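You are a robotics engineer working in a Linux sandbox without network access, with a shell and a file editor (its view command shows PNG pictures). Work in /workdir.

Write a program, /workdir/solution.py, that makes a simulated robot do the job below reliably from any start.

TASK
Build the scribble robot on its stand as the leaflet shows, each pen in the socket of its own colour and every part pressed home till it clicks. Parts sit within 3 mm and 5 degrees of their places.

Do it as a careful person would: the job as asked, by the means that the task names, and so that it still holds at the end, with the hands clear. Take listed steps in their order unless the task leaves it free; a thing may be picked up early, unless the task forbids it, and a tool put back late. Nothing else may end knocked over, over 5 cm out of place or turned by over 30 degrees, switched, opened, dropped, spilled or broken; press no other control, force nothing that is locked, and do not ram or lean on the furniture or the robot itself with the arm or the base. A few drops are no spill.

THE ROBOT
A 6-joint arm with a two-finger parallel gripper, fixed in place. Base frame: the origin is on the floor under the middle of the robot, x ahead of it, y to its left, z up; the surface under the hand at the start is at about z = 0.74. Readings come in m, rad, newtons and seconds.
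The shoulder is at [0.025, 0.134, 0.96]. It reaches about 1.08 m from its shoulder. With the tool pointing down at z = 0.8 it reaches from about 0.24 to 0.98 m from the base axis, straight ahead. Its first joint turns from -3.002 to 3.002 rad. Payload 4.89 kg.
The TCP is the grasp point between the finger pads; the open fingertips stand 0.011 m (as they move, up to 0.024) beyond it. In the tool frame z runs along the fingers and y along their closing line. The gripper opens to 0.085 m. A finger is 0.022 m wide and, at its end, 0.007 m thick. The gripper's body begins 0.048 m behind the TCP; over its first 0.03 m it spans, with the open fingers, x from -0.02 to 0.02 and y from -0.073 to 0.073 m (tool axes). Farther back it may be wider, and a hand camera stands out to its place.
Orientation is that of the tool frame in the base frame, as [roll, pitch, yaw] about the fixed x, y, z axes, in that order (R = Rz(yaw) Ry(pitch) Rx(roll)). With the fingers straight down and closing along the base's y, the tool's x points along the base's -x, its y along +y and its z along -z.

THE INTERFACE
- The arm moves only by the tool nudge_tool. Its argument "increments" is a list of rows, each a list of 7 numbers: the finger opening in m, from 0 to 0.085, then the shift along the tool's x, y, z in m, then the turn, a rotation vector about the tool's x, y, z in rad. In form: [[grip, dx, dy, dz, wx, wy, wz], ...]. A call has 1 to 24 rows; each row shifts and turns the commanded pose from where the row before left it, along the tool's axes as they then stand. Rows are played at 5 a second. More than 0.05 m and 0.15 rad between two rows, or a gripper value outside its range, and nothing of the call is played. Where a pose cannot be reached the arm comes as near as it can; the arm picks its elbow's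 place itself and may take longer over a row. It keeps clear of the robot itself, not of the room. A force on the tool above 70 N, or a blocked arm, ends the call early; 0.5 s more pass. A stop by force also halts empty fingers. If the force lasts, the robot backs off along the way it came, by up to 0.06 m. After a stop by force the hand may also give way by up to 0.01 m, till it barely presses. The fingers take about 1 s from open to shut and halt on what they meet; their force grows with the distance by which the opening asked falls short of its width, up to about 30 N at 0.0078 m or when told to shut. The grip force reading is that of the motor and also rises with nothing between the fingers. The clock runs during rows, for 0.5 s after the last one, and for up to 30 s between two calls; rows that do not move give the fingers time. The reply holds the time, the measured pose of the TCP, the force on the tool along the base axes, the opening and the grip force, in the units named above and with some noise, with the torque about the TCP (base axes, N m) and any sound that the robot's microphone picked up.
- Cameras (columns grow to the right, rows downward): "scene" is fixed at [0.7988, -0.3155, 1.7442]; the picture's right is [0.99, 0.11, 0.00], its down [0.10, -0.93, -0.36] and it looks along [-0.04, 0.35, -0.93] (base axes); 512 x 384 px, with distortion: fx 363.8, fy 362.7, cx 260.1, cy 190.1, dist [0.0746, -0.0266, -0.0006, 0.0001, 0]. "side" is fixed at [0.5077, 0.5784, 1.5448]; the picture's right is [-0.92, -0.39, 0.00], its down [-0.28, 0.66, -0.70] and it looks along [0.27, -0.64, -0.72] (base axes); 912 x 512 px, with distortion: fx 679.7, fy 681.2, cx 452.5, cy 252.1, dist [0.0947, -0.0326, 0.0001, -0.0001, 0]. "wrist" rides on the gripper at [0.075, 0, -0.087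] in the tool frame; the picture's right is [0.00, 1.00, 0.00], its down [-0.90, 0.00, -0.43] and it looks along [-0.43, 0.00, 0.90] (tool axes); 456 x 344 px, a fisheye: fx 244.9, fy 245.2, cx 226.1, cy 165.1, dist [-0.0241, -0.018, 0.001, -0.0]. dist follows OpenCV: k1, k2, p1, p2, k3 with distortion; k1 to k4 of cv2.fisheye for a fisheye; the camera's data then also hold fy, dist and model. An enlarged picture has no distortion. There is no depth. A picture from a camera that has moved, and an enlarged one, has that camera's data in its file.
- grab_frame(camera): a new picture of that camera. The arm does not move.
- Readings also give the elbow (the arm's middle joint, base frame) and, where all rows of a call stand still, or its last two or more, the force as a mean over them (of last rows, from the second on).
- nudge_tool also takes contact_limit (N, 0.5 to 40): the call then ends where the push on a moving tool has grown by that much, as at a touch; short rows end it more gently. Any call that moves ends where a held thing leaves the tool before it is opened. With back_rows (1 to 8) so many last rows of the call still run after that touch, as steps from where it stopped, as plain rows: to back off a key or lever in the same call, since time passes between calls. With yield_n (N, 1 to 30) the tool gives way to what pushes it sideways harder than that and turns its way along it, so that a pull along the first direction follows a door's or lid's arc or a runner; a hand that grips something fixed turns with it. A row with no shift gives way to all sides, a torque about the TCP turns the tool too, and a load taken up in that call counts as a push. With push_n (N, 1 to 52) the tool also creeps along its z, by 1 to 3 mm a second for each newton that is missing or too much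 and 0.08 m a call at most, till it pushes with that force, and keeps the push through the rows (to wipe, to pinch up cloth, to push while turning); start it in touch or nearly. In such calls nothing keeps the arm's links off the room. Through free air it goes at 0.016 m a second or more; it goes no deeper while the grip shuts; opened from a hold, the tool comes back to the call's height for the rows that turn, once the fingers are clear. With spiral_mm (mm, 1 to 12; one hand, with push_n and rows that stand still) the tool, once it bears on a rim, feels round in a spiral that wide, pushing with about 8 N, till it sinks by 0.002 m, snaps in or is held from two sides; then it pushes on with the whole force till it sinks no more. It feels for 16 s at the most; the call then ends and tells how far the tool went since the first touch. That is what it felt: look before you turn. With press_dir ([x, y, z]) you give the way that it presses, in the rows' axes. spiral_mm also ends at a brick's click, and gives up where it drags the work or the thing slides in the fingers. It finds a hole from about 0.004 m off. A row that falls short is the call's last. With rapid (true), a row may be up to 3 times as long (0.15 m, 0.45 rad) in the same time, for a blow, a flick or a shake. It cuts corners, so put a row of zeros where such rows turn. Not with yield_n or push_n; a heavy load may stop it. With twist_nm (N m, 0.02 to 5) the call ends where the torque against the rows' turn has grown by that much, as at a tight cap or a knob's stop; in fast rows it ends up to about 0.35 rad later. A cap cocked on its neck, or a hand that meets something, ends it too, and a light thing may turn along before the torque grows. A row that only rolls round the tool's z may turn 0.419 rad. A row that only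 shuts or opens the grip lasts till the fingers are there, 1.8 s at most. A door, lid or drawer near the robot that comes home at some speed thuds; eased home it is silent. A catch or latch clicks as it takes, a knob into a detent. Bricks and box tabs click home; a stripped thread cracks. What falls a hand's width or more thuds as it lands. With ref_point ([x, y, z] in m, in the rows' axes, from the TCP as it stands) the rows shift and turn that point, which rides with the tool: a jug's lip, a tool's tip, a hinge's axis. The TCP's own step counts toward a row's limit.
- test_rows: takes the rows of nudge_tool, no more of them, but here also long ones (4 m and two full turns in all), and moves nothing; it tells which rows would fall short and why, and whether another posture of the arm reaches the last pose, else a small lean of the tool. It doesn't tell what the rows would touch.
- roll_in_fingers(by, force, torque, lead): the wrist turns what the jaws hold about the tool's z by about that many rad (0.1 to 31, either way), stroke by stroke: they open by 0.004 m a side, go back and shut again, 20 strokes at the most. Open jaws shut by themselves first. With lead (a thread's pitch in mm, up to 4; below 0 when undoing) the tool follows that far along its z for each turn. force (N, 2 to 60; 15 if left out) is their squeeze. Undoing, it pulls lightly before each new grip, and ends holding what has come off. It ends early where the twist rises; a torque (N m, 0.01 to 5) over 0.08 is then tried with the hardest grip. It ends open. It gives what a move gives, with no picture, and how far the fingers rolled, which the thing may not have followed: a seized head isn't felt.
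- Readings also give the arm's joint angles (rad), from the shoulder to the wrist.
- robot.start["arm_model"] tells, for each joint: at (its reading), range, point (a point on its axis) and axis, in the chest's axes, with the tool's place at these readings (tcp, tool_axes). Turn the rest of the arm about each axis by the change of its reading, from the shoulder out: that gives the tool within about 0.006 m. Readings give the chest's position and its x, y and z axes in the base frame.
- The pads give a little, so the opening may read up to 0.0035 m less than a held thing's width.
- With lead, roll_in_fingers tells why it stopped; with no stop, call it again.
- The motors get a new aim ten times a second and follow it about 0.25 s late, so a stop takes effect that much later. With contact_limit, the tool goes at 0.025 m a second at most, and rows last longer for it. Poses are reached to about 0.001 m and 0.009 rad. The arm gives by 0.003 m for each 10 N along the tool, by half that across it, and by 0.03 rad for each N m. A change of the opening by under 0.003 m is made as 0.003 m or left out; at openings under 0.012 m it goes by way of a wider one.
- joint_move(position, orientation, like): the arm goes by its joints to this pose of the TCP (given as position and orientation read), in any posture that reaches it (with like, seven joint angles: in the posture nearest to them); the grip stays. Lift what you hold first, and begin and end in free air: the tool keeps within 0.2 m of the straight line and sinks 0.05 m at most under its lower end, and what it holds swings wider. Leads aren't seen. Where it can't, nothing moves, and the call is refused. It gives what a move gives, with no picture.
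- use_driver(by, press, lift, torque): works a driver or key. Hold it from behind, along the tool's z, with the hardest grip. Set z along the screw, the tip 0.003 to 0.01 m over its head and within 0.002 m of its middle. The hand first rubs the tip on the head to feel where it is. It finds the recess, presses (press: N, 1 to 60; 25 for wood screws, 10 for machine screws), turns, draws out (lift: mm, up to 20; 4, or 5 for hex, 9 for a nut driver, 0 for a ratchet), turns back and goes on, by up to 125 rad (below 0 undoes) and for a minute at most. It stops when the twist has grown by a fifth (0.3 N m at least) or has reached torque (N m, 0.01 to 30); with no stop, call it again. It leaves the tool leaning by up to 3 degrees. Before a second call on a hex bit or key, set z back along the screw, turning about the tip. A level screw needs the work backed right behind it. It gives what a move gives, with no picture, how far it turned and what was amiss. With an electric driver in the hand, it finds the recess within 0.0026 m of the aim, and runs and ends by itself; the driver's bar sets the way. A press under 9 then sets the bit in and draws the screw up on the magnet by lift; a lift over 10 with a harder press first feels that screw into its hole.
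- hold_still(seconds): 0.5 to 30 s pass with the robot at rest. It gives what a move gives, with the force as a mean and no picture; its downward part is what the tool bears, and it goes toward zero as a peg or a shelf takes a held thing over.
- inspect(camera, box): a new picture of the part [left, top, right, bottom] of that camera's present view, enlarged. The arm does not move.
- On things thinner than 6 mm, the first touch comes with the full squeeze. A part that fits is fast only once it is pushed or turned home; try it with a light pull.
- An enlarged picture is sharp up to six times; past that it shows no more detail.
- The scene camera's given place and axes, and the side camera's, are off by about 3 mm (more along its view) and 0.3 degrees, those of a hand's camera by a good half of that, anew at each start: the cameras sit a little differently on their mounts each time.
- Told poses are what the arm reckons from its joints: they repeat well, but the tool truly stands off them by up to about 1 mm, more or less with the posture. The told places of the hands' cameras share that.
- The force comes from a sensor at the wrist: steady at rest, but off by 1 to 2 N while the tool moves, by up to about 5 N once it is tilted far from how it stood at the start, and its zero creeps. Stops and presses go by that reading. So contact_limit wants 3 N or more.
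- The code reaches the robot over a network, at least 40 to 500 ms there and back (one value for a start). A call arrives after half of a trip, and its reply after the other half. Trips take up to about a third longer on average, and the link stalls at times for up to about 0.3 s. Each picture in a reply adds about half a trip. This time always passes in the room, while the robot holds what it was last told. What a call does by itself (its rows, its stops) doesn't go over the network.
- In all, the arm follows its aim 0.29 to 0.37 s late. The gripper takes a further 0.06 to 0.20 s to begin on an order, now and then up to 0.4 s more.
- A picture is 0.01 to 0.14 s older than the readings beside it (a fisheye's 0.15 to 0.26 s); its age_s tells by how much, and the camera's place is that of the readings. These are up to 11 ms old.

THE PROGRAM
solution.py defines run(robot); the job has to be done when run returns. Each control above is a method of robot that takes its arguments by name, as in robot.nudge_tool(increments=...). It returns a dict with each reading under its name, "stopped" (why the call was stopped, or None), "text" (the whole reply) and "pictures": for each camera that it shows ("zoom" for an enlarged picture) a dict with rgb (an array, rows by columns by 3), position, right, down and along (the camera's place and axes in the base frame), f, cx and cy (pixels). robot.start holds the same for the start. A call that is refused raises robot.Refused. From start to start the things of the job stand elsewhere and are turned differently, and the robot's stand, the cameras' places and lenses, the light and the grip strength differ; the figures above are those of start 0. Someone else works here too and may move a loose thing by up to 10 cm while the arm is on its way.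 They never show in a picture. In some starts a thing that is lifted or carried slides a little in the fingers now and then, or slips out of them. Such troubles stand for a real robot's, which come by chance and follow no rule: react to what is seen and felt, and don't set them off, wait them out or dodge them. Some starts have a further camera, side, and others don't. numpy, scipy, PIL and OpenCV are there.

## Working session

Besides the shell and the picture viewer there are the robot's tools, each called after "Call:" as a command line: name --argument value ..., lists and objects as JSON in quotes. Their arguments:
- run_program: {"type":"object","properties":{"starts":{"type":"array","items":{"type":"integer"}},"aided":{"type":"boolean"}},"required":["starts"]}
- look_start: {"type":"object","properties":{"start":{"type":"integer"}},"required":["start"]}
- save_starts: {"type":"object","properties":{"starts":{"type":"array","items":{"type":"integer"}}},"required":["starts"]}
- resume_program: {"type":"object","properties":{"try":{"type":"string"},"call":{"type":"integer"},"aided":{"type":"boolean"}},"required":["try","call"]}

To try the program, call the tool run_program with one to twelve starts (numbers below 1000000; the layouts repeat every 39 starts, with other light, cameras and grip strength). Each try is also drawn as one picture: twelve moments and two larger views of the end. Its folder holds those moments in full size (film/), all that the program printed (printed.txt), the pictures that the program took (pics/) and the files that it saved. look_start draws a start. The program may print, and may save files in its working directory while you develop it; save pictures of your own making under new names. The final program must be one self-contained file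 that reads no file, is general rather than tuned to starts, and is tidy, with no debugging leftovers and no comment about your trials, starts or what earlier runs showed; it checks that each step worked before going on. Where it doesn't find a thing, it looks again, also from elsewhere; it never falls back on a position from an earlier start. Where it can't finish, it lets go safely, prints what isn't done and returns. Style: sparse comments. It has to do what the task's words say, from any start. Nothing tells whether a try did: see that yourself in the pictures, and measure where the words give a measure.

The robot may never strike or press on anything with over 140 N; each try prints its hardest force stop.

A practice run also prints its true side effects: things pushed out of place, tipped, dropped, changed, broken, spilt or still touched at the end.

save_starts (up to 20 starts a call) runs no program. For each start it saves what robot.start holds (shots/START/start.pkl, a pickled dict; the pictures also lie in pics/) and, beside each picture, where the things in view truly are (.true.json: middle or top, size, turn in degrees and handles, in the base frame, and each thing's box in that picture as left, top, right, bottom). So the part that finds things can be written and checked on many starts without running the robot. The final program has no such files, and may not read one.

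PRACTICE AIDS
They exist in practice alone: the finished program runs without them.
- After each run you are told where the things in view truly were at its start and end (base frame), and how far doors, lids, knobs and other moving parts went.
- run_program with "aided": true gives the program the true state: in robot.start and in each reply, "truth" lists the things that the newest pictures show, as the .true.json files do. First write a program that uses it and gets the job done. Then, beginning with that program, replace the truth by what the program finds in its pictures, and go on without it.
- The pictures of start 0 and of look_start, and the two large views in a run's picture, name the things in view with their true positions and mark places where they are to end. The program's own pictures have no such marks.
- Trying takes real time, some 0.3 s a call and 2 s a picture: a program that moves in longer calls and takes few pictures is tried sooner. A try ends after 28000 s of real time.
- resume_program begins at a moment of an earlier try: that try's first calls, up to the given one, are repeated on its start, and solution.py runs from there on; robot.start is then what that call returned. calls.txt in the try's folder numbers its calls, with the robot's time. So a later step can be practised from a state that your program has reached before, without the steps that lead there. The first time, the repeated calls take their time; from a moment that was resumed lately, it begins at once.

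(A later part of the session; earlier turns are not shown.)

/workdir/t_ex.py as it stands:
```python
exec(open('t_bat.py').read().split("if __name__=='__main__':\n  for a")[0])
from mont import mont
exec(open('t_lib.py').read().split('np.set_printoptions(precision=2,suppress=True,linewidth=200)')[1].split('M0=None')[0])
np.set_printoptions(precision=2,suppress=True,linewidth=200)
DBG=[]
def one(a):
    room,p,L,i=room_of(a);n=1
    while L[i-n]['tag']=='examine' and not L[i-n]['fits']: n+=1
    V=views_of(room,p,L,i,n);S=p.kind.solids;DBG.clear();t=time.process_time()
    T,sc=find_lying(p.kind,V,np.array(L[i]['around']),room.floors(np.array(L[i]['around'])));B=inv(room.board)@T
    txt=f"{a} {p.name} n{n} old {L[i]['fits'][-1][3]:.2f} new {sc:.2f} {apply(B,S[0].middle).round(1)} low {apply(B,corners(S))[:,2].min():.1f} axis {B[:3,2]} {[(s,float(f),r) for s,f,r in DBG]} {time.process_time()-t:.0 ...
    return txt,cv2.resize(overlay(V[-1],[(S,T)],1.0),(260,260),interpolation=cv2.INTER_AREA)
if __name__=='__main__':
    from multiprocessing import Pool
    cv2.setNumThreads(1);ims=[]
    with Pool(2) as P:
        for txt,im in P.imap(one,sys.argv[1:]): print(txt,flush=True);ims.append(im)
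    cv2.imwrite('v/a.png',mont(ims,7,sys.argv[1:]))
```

View /workdir/v/a.png

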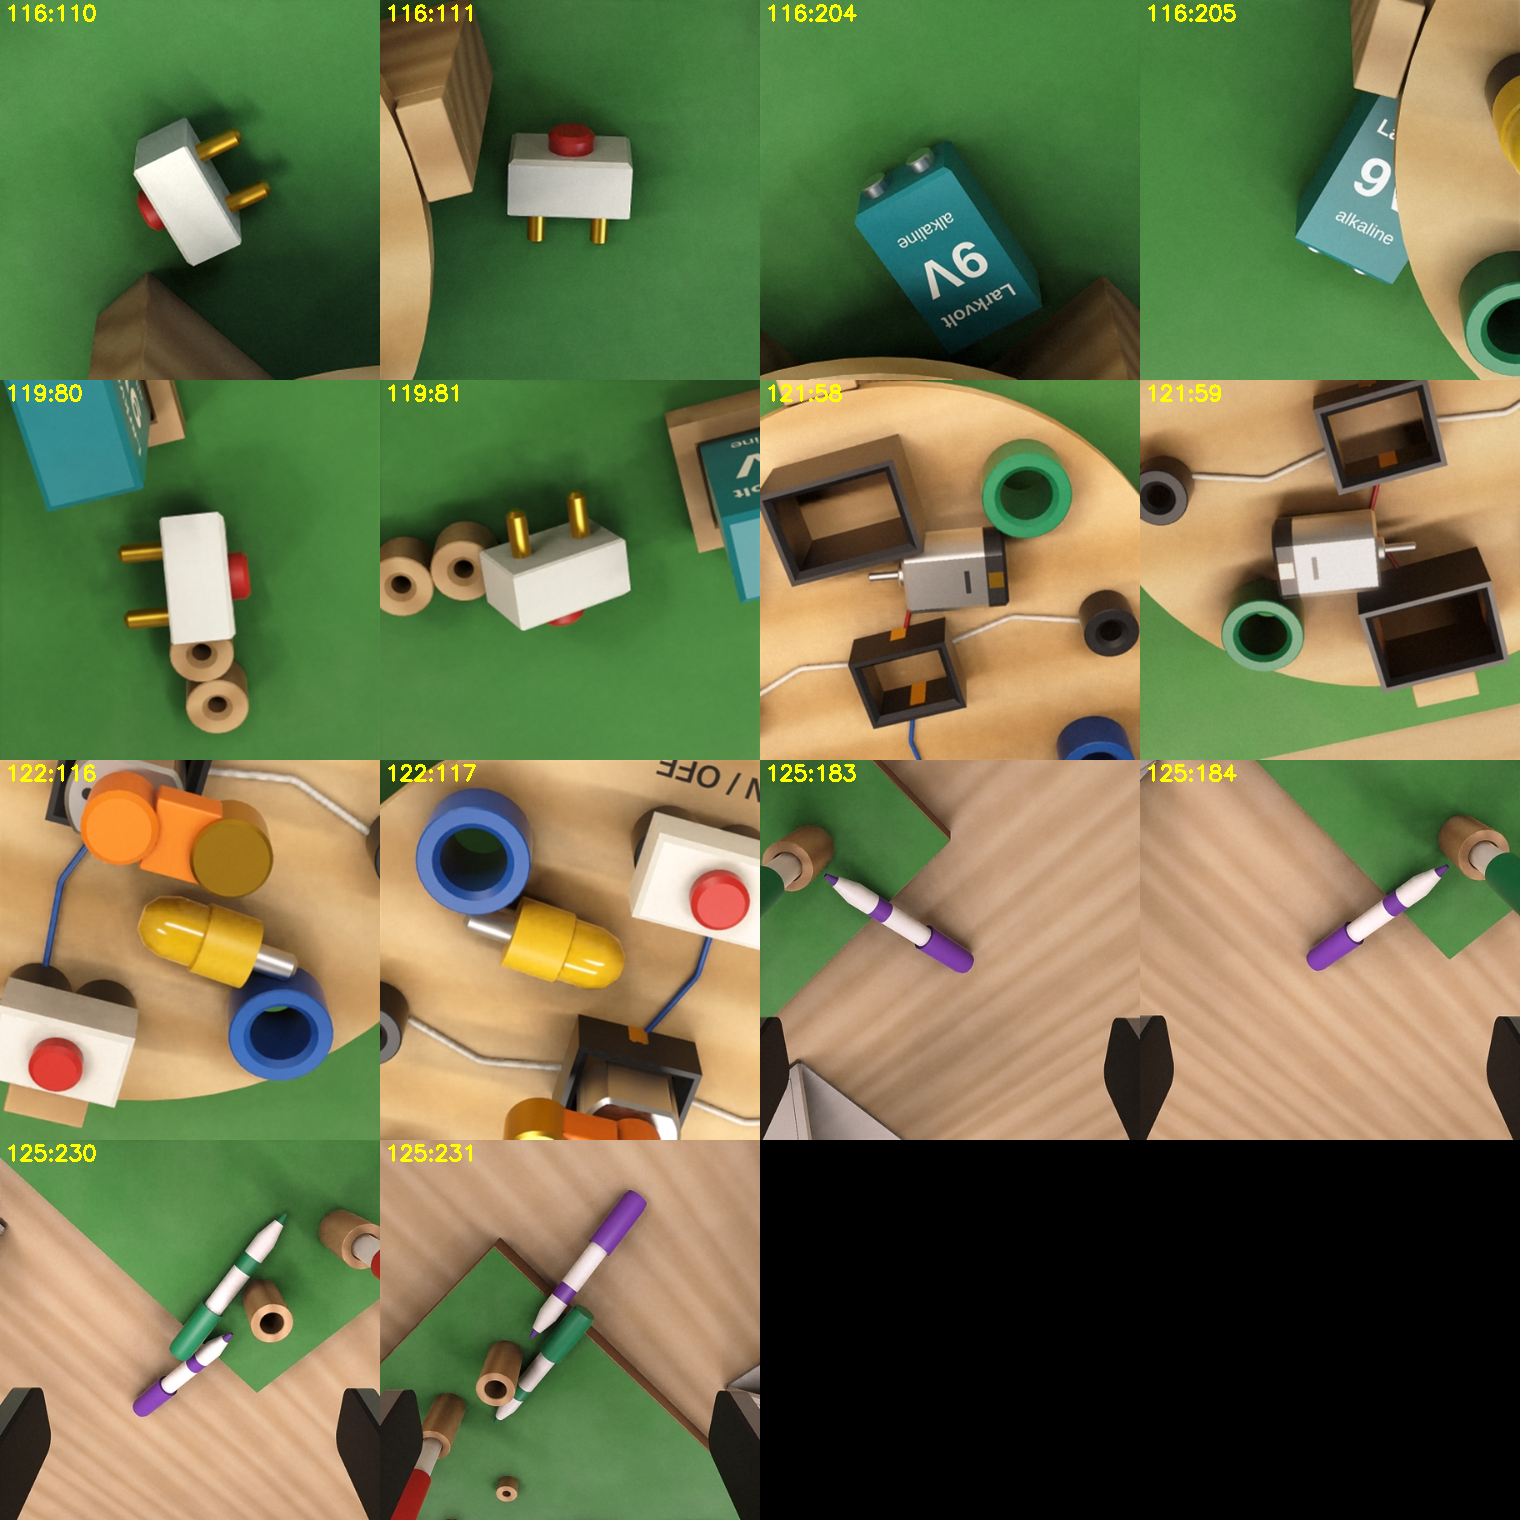

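```bash
cd /workdir && for d in runs/02[67]*; do echo $d $(grep -c "leaflet None" $d/trace.txt) of $(grep -c "  leaflet" $d/trace.txt) $(grep -m1 "leaflet \[" $d/trace.txt) $(ls $d/pics | grep -c side); done; cat t_leaf.py; ls shots | wc -l; ls runs/027_start125/pics | grep scene | head -3
```

```text
runs/026_start113 0 of 16 leaflet [ 89.42 220.59 -25. ] [ 0. 0. 16.] 2
runs/026_start114 0 of 10 leaflet [-107.76 220.59 -25. ] [ 0. 0. -8.6] 2
runs/026_start115 8 of 8 2
runs/026_start116 0 of 19 leaflet [ 31.5 184.8 -25. ] [0. 0. 0.6] 2
runs/026_start117 0 of 10 leaflet [-21.18 240.83 -25. ] [ 0. 0. -1.1] 2
runs/026_start118 8 of 12 leaflet [-38.57 225.76 -25. ] [ 0. 0. -11.5] 2
runs/026_start119 11 of 11 2
runs/026_start120 0 of 11 leaflet [-30.58 236.59 -25. ] [0. 0. 1.7] 2
runs/027_start115 11 of 11 2
runs/027_start116 0 of 20 leaflet [ 34.34 184.82 -25. ] [0. 0. 0.6] 2
runs/027_start119 15 of 15 2
runs/027_start121 0 of 6 leaflet [ 25.42 225.76 -25. ] [0. 0. 2.3] 2
runs/027_start122 0 of 15 leaflet [ 77.18 211.17 -25. ] [0. 0. 4.6] 2
runs/027_start123 0 of 12 leaflet [-51.76 228.58 -25. ] [ 0. 0. -5.7] 2
runs/027_start124 13 of 13 2
runs/027_start125 18 of 18 2
exec(open('t_ex.py').read().split("DBG=[]")[0])
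LEAF=[Solid([(0,rect(420,2)),(265,rect(420,2)+(0,151))],paint='white')]
def find(V,board):
    poses=[board@pose((0,220,-25),(0,0,a)) for a in span(.3,.04)]
    T,s=match(V,LEAF,poses,lattice(span(200,8),span(80,8),[0])@board[:3,:3].T,8)
    return match(V,LEAF,[T@turn(z=a) for a in span(.04,.01)],lattice(span(10,2),span(10,2),[0]),3)
for r in sorted(glob.glob('runs/020_*'))+sorted(glob.glob('runs/021_*')):
    n=int(r.split('start')[1]);L=pickle.load(open(r+'/log.pkl','rb'));l=L[0];B=next(x['board'] for x in L if x['board'] is not None)
    s=pickle.load(open(f'shots/{n}/start.pkl','rb'));o=[];bal=L[10]['balance']
    for V in ([View(l['pic'],l['T'],bal,[(fingers(85),l['tool'])])],[View(s['pictures']['scene'])]):
        t=time.time();T,sc=find(V,B);R=inv(B)@T;o.append('%.2f u %.0f v %.0f yaw %.0f near %.0f'%(sc,R[0,3],R[1,3],np.degrees(heading(R)),R[1,3]-210*abs(R[1,0])))
    print(n,*o,'%.1f'%(time.time()-t),sep=' | ')
39
000_scene.json
000_scene.png
040_scene.json
```

```bash
cd /workdir && ls && cat mk.sh && wc -l m/*.py
```

```text
cal012.pkl
deckfit.pkl
ed.py
ex.py
final.py
fitdeck.py
fitparts.py
m
m_021
m_022
m_024
m_old
mk.sh
mont.py
ortho0.py
ov.py
pics
runs
shots
show.py
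solution.py
src
start0
t_bat.py
t_bat2.py
t_chain.py
t_col.py
t_cov.py
t_cov2.py
t_dbg.py
t_deck.py
t_dims.py
t_ex.py
t_ex2.py
t_ex3.py
t_find.py
t_green.py
t_grip.py
t_leaf.py
t_lib.py
t_paint.py
t_pendrops.py
t_pics.py
t_plan.py
t_press.py
t_sight.py
t_stand.py
t_survey.py
t_sw.py
t_v.py
t_why.py
t_why2.py
tr.py
v
#!/bin/bash
cd /workdir; cat m/[a-f]_*.py > final.py
if [ "$1" = final ]; then cp final.py solution.py; else cat final.py m/z_dev.py "$@" > solution.py; fi
python3 -c "import ast;ast.parse(open('/workdir/solution.py').read())"
  255 m/a_geom.py
  204 m/b_fit.py
  264 m/c_kit.py
  123 m/d_arm.py
  259 m/e_room.py
  483 m/f_build.py
   29 m/x_drops.py
   17 m/x_hyst.py
   30 m/x_shapes.py
   31 m/y_drop.py
  104 m/z_dev.py
 1799 total
```

```bash
cd /workdir && cat m/a_geom.py m/b_fit.py
```

```text
"""Builds the scribble robot. Lengths are in mm, poses are 4 x 4 matrices."""
from collections import Counter
from contextlib import suppress
from dataclasses import dataclass, replace
from functools import cached_property
from itertools import chain, compress, islice, product

import cv2
import numpy as np
from numpy.linalg import inv, norm
from scipy.optimize import least_squares
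from scipy.spatial import cKDTree
from scipy.spatial.transform import Rotation

UP = np.array([0.0, 0.0, 1.0])


# ---------------------------------------------------------------- poses

def pose(t=(0, 0, 0), w=(0, 0, 0)):
    T = np.eye(4)
    T[:3, :3] = Rotation.from_rotvec(np.array(w, float)).as_matrix()
    T[:3, 3] = t
    return T


def shift(x=0.0, y=0.0, z=0.0):
    return pose((x, y, z))


def turn(x=0.0, y=0.0, z=0.0):
    return pose(w=(x, y, z))


def placed(T, t):
    T = T.copy()
    T[:3, 3] = t
    return T


def apply(T, points):
    return np.asarray(points, float) @ T[:3, :3].T + T[:3, 3]


def rotvec(T):
    return Rotation.from_matrix(T[:3, :3]).as_rotvec()


def about(point, T):
    return shift(*point) @ T @ shift(*-np.asarray(point))


def unit(v):
    return v / norm(v, axis=-1, keepdims=True)


def heading(T):
    return np.arctan2(T[1, 0], T[0, 0])


def lean(T):
    return np.arccos(np.clip(T[2, 2], -1, 1))


def upright(T):
    return pose(T[:3, 3], (0, 0, heading(T)))


def pointing_down(t, yaw, tilt=0.0):
    return pose(t, (0, 0, yaw)) @ turn(x=np.pi) @ turn(y=tilt)


def between(A, B, s):
    return placed(A @ pose(w=s * rotvec(inv(A) @ B)), A[:3, 3] + s * (B[:3, 3] - A[:3, 3]))


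def line(A, B, step):
    return [between(A, B, s) for s in np.linspace(0, 1, int(norm(A[:3, 3] - B[:3, 3]) / step) + 2)]


def lattice(*axes):
    return np.stack(np.meshgrid(*axes, indexing="ij"), -1).reshape(-1, len(axes)).astype(float)


def span(reach, step):
    n = int(np.ceil(reach / step))
    return np.arange(-n, n + 1) * step


def all_round(degrees):
    return np.radians(range(0, 360, degrees))


# ---------------------------------------------------------------- shapes

def disc(r, n=32):
    a = (np.arange(n) + 0.5) * 2 * np.pi / n
    return r * np.stack([np.cos(a), np.sin(a)], 1)


def rect(a, b):
    return np.array([[a, b], [-a, b], [-a, -b], [a, -b]]) / 2


def flatted(r, half):
    a = np.linspace(-1, 1, 10) * np.arcsin(half / r)
    arc = r * np.stack([np.cos(a), np.sin(a)], 1)
    return np.vstack([arc, -arc])


class Solid:
    """A convex body lofted through outlines at rising heights, with marks on its top."""

    def __init__(self, rings, at=(0, 0), paint=None, marks=()):
        def lifted(outline, z):
            return np.c_[outline + at, np.full(len(outline), z)]

        def flat(x):
            return x.reshape(-1, 3)

        V = np.array([lifted(outline, z) for z, outline in rings])
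        onward = np.roll(V, -1, 1)
        sides = unit(np.cross(onward[:-1] - V[:-1], V[1:] - V[:-1]))
        cap = np.broadcast_to(UP, V[:1].shape)
        faces = np.concatenate([-cap, sides, cap])
        edges = [np.stack([V, onward, faces[:-1], faces[1:]]),
                 np.stack([V[:-1], V[1:], sides, np.roll(sides, 1, 1)])]
        for outline in marks:
            M = lifted(outline, rings[-1][0])
            edges.append(np.stack([M, np.roll(M, -1, 0), 0 * M + UP, 0 * M + UP]))
        self.a, self.b, self.left, self.right = np.hstack([e.reshape(4, -1, 3) for e in edges])
        self.sharp = (self.left * self.right).sum(1) < 0.85
        self.sharp[len(self.a) - sum(map(len, marks)):] = True
        self.normals = np.vstack([flat(sides), UP, -UP])
        self.offsets = np.r_[(flat(sides) * flat(V[:-1])).sum(1), V[-1, 0, 2], -V[0, 0, 2]]
        self.corners, self.paint = flat(V), paint
        self.middle = (self.corners.min(0) + self.corners.max(0)) / 2
        self.radius = norm(self.corners - self.middle, axis=1).max()

    def hides(self, points, eye):
        hidden = (unit(points - eye) @ (self.middle - eye)) ** 2 > norm(self.middle - eye) ** 2 - self.radius ** 2
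        near = points[hidden] @ self.normals.T - self.offsets + 0.05
        far = eye @ self.normals.T - self.offsets + 0.05
        t = near / (near - far + 1e-12)
        enter = np.where(near > 0, np.where(far > 0, 2, t), 0).max(1)
        leave = np.where((near <= 0) & (far > 0), t, 1).min(1)
        hidden[hidden] = enter < leave
        return hidden

    def outline(self, eye, gap):
        """Evenly spaced points, and their directions, on the edges that face the eye."""
        front1 = ((eye - self.a) * self.left).sum(1) > 0
        front2 = ((eye - self.a) * self.right).sum(1) > 0
        shown = (front1 != front2) | (self.sharp & front1)
        return self.on_edges(shown, gap)

    def on_edges(self, chosen, gap):
        a, along = self.a[chosen], (self.b - self.a)[chosen]
        length = norm(along, axis=1)
        ends = np.cumsum(length)
        s = np.arange(gap / 2, length.sum(), gap)
        i = np.searchsorted(ends, s)
        direction = along[i] / length[i, None]
        return a[i] + direction * (s - ends[i] + length[i])[:, None], direction

    @cached_property
    def skin(self):
        """Points spread over the surface, and the outward normal at each."""
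        low, high = self.corners.min(0), self.corners.max(0)
        step = np.clip(norm(high - low) / 14, 0.8, 4)
        P = lattice(*[np.linspace(a, b, int((b - a) / step) + 3)[1:-1] for a, b in zip(low, high)])
        height = P @ self.normals.T - self.offsets
        face, height = height.argmax(1), height.max(1)
        keep = (height < 0) & (height > -1.2 * step)
        N = self.normals[face[keep]]
        return P[keep] - N * height[keep, None], N

    @cached_property
    def surface(self):
        P = np.vstack([self.on_edges(self.sharp, 1.5)[0], self.skin[0], self.corners])
        return P[np.unique(np.round(P / 2), axis=0, return_index=True)[1]]


def cylinder(r, z0, z1, bevel=0.0, **more):
    top = [(z1, disc(r - bevel))] if bevel else []
    return Solid([(z0, disc(r)), (z1 - bevel, disc(r))] + top, **more)


def lathe(*profile, **more):
    return Solid([(z, disc(r)) for z, r in profile], **more)


def block(a, b, z0, z1, bevel=0.0, **more):
    top = [(z1, rect(a - 2 * bevel, b - 2 * bevel))] if bevel else []
    return Solid([(z0, rect(a, b)), (z1 - bevel, rect(a, b))] + top, **more)


def corners(solids):
    return np.vstack([s.corners for s in solids])


def surface(bodies):
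    """Points all over some bodies; a body is a list of solids with its pose."""
    return np.vstack([apply(T, s.surface) for solids, T in bodies for s in solids])


def unhidden(points, eye, bodies, own=None):
    free = np.ones(len(points), bool)
    for solids, T in bodies:
        back = inv(T)
        P, E = apply(back, points), apply(back, eye)
        for solid in solids:
            if solid is not own and free.any():
                free[free] = ~solid.hides(P[free], E)
    return free


def visible_edges(solids, T, eye, gap, blockers):
    found = []
    for solid in solids:
        edge = np.stack(solid.outline(apply(inv(T), eye), gap))
        found.append(edge[:, unhidden(apply(T, edge[0]), eye, [(solids, T)], solid)])
    edges = np.hstack(found)
    return edges[:, unhidden(apply(T, edges[0]), eye, blockers)]


def visible_paint(solids, T, eye, blockers, count=24):
    found = []
    for solid in solids:
        if solid.paint:
            P, N = solid.skin
            lit = N @ T[2, :3] > 0.7 if solid.paint == "steel" else True
            P = P[lit & ((unit(apply(inv(T), eye) - P) * N).sum(1) > 0.35)]
            P = P[np.random.default_rng(0).permutation(len(P))[:3 * count]]
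            P = P[unhidden(apply(T, P), eye, [(solids, T), *blockers], solid)]
            if len(P) > 2:
                found.append((solid.paint, P[:count]))
    return found


def distance_to_boxes(points, boxes, T):
    """How far the nearest point is from boxes at pose T, each given by its low and high corner."""
    P = apply(inv(T), points)
    P = P[((P > boxes.min((0, 1)) - 5) & (P < boxes.max((0, 1)) + 5)).all(1)][:, None]
    return np.maximum(boxes[:, 0] - P, P - boxes[:, 1]).max(2).min(initial=5)


def distance_to_solids(points, solids, T):
    P = apply(inv(T), points)
    return min((P[norm(P - s.middle, axis=1) < s.radius + 5] @ s.normals.T - s.offsets).max(1).min(initial=5)
               for s in solids)


def box_corners(boxes):
    return (boxes[:, :1] + lattice([0, 1], [0, 1], [0, 1]) * (boxes[:, 1:] - boxes[:, :1])).reshape(-1, 3)


# ---------------------------------------------------------------- pictures

def sample(image, q):
    flat = np.asarray(q, "f4").reshape(-1, 2)
    rows = np.pad(flat, ((0, -len(flat) % 1024), (0, 0))).reshape(-1, 1024, 2)
    values = cv2.remap(image, rows, None, cv2.INTER_LINEAR).reshape(-1, *image.shape[2:])
    return values[:len(flat)].reshape(*q.shape[:-1], *image.shape[2:])


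# hue from and to (degrees), saturation from and to, brightness from and to
PAINTS = {
    "board": (85, 130, 0.2, 0.7, 0.1, 9), "wood": (20, 55, 0.15, 0.55, 0.3, 9),
    "white": (-99, 400, -1, 0.22, 0.33, 9), "black": (-99, 400, -1, 2, -1, 0.36),
    "steel": (-99, 400, -1, 0.22, 0.33, 9),     # only where it faces up and mirrors the ceiling
    "red": (-15, 14, 0.38, 2, 0.12, 9), "orange": (14, 35, 0.54, 2, 0.15, 9),
    "yellow": (36, 62, 0.6, 2, 0.15, 9), "green": (133, 160, 0.33, 2, 0.1, 9),
    "teal": (159, 202, 0.3, 2, 0.1, 9), "blue": (206, 240, 0.38, 2, 0.12, 9),
    "purple": (248, 305, 0.28, 2, 0.12, 9),
}


def camera_pose(picture):
    T = np.eye(4)
    T[:3] = np.array([picture[k] for k in ("right", "down", "along", "position")], float).T
    T[:3, 3] *= 1000
    return T


class View:
    """A picture, with the camera's pose, its colour balance and the bodies in front of it."""

    def __init__(self, picture, T=None, balance=1.0, blockers=(), gain=1.0):
        self.picture, self.balance, self.blockers = picture, balance, list(blockers)
        self.T = camera_pose(picture) if T is None else T
        self.rgb = picture["rgb"].astype("f4") * gain
        self.size = np.array(self.rgb.shape[1::-1])
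        self.maps = {}

    @property
    def eye(self):
        return self.T[:3, 3]

    def project(self, points):
        c = self.picture
        q = apply(inv(self.T), points)
        depth = np.maximum(q[..., 2], 1e-3)
        x, y = q[..., 0] / depth, q[..., 1] / depth
        if c.get("model") == "fisheye":
            r = np.hypot(x, y) + 1e-12
            a = np.arctan(r)
            s = a * np.polyval([*c["dist"][::-1], 1], a * a) / r
            x, y = x * s, y * s
        elif "dist" in c:
            k1, k2, _, _, k3 = c["dist"]
            s = np.polyval([k3, k2, k1, 1], np.minimum(x * x + y * y, 1.5))
            x, y = x * s, y * s
        return np.stack([c["f"] * x + c["cx"], c.get("fy", c["f"]) * y + c["cy"]], -1)

    def shows(self, q):
        return ((q > 3) & (q < self.size - 4)).all(-1)

    def pixels_per_mm(self, point):
        return self.picture["f"] / max(apply(inv(self.T), point)[2], 1.0)

    def across(self, points, directions):
        """Where edge points lie in the picture, and the edges' normals there."""
        q = self.project(points)
        n = (self.project(points + 0.1 * directions) - q)[:, ::-1] * [1, -1]
        return q, n / (norm(n, axis=1, keepdims=True) + 1e-12)

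    @cached_property
    def smooth(self):
        return cv2.GaussianBlur(self.rgb, (0, 0), 0.7)

    @cached_property
    def hsv(self):
        hsv = cv2.cvtColor((self.smooth * self.balance / 255).astype("f4"), cv2.COLOR_RGB2HSV)
        hsv[..., 0] = (hsv[..., 0] + 30) % 360 - 30
        return hsv

    def paint(self, name):
        """How well each pixel fits a paint, from 0 to 1."""
        if name not in self.maps:
            low, high = np.reshape(PAINTS[name], (3, 2)).T
            inside = np.minimum(self.hsv - low, high - self.hsv) / (8, 0.12, 0.1) + 0.5
            self.maps[name] = np.clip(inside, 0, 1).prod(2).astype("f4")
        return self.maps[name]

    def paint_besides(self, paint, known, margin):
        share = self.paint(paint).copy()
        for solids, T in known:
            for solid in solids:
                P = apply(T, solid.middle + (solid.corners - solid.middle) * (1 + margin / solid.radius))
                if apply(inv(self.T), P)[:, 2].min() > 20:
                    cv2.fillConvexPoly(share, cv2.convexHull(self.project(P).astype("i4")), 0)
        return share

    def blobs(self, paint, near, known):
        """Where a paint shows in small patches, not stripes, that are none of the known bodies."""
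        share, zoom = self.paint_besides(paint, known, 3), self.pixels_per_mm(near)
        fine, wide = (cv2.GaussianBlur(share, (0, 0), size * zoom) for size in (5, 30))
        stripes = [np.minimum(np.roll(fine, d, (0, 1)), np.roll(fine, -d, (0, 1)))
                   for d in disc(32 * zoom, 24)[:12].round().astype(int)]
        return fine - np.maximum(wide, np.max(stripes, 0))

    def edge_maps(self, scale):
        """The strength of edges in eight directions, from 0 to 1, in a shrunken picture."""
        if scale not in self.maps:
            small = cv2.resize(self.rgb, None, fx=scale, fy=scale, interpolation=cv2.INTER_AREA)
            gy, gx = np.gradient(cv2.GaussianBlur(small, (0, 0), 0.7), axis=(0, 1))
            g = np.array([norm(gx * np.cos(a) + gy * np.sin(a), axis=2) for a in np.arange(8) * np.pi / 8])
            g = np.maximum(g - np.roll(g, 4, 0), 0)
            self.maps[scale] = (g / (g + 10)).astype("f4")
        return self.maps[scale]

    def paint_met(self, solids, T, offsets):
        shares = [sample(self.paint(name), self.project(apply(T, P) + offsets[:, None])).mean(1)
                  for name, P in visible_paint(solids, T, self.eye, self.blockers)]
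        return np.mean(shares or [np.zeros(len(offsets))], 0)

    def edges_met(self, solids, T, offsets, scale):
        gap = 3 / (scale * self.pixels_per_mm(apply(T, solids[0].middle)))
        P, D = visible_edges(solids, T, self.eye, gap, self.blockers)
        if len(P) < 8:
            return np.zeros(len(offsets))
        every = max(1, len(P) // 150)
        P, D = apply(T, P[::every]), D[::every] @ T[:3, :3].T
        n = self.across(P, D)[1]
        way = np.round(np.arctan2(n[:, 1], n[:, 0]) * 8 / np.pi).astype(int) % 8
        q = (self.project(P + offsets[:, None]) + 0.5) * scale - 0.5
        return sum(sample(self.edge_maps(scale)[k], q[:, way == k]).sum(1) for k in set(way)) / len(P)

    def nearest_edges(self, q, n, reach):
        d = span(reach + 1.5, 0.5)
        line = q[:, None] + d[:, None] * n[:, None]
        side = n[:, None, ::-1] * [1, -1]
        profile = sum(sample(self.smooth, line + k * side) for k in (-1, 0, 1)) / 3
        g = norm(profile[:, 2:] - profile[:, :-2], axis=2)
        before, g, after, d = g[:, :-2], g[:, 1:-1], g[:, 2:], d[2:-2]
        merit = np.sqrt(g) * ((g >= before) & (g > after) & (g > 3)) * np.exp(-1.4 * (d / reach) ** 2)
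        best = np.arange(len(q)), merit.argmax(1)
        before, g, after = before[best], g[best], after[best]
        offset = d[best[1]] + 0.25 * (before - after) / np.minimum(before - 2 * g + after, -1e-6)
        weight = np.minimum(g / 12, 1) * (merit[best] > 0) * self.shows(q)
        return q + np.clip(offset, -reach - 1, reach + 1)[:, None] * n, weight


def match(views, solids, poses, offsets, step, painted=True):
    """The best of the poses, each tried at all offsets, by paint and edges; with its score."""
    middle, best = apply(poses[0], solids[0].middle), (poses[0], 0.0)
    scales = [min(1.0, 1.3 / (step * view.pixels_per_mm(middle))) for view in views]
    for T in poses:
        paint = np.ones(len(offsets))
        if painted:
            paint = np.mean([view.paint_met(solids, T, offsets) for view in views], 0)
        likely = np.flatnonzero(paint > 0.6 * max(paint.max(), best[1]))
        if len(likely):
            edges = [view.edges_met(solids, T, offsets[likely], scale) for view, scale in zip(views, scales)]
            score = np.sqrt(paint[likely] * np.mean(edges, 0))
            if score.max() > best[1]:
                best = shift(*offsets[likely[score.argmax()]]) @ T, float(score.max())
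    return best


def fit(views, solids, T, sigma, reach, frame=None):
    """Lays the model's edges on the pictures'; gives the pose and the share of edges met.

    sigma says how far the pose may stray along and about the axes of frame.
    """
    frame = T if frame is None else frame
    x, local, one = np.zeros(6), inv(frame) @ T, np.eye(6)

    def body(x):
        return frame @ pose(*np.reshape(x * sigma, (2, 3))) @ local

    for stage in range(7):
        rows, B = [], body(x)
        for view in views:
            zoom = view.pixels_per_mm(frame[:3, 3])
            pixels = [*np.geomspace(max(reach * zoom, 2.5), 2.5, 5), 2.0, 2.0][stage]
            P, D = visible_edges(solids, B, view.eye, 4 / zoom, view.blockers)
            q, n = view.across(apply(B, P), D @ B[:3, :3].T)
            shown = view.shows(q)
            if shown.sum() < 12:
                return T, 0.0
            P, n = P[shown], n[shown]
            q, weight = view.nearest_edges(q[shown], n, pixels)
            misses = [((view.project(apply(body(x + e), P)) - q) * n).sum(1) for e in (0, *1e-3 * one)]
            rows.append(np.c_[weight, np.full(len(P), pixels), np.transpose(misses)])
        weight, pixels, r, *varied = np.vstack(rows).T
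        J, step = 1e3 * (varied - r).T, np.zeros(6)
        for _ in range(8):
            w = 0.1 * weight / (1 + ((r + J @ step) / (0.35 * pixels)) ** 2) ** 2
            step = -np.linalg.solve(J.T @ (J * w[:, None]) + one, J.T @ (w * r) + x)
        x = x + step
    return body(x), float(np.mean((weight > 0.3) & (np.abs(r + J @ step) < 1.2)))


def from_above(view, paint, xs, ys, z):
    """A paint's map, drawn on a level grid at height z."""
    q = view.project(lattice(xs, ys, [z]).reshape(len(xs), len(ys), 3))
    return sample(view.paint(paint), q) * view.shows(q)
```

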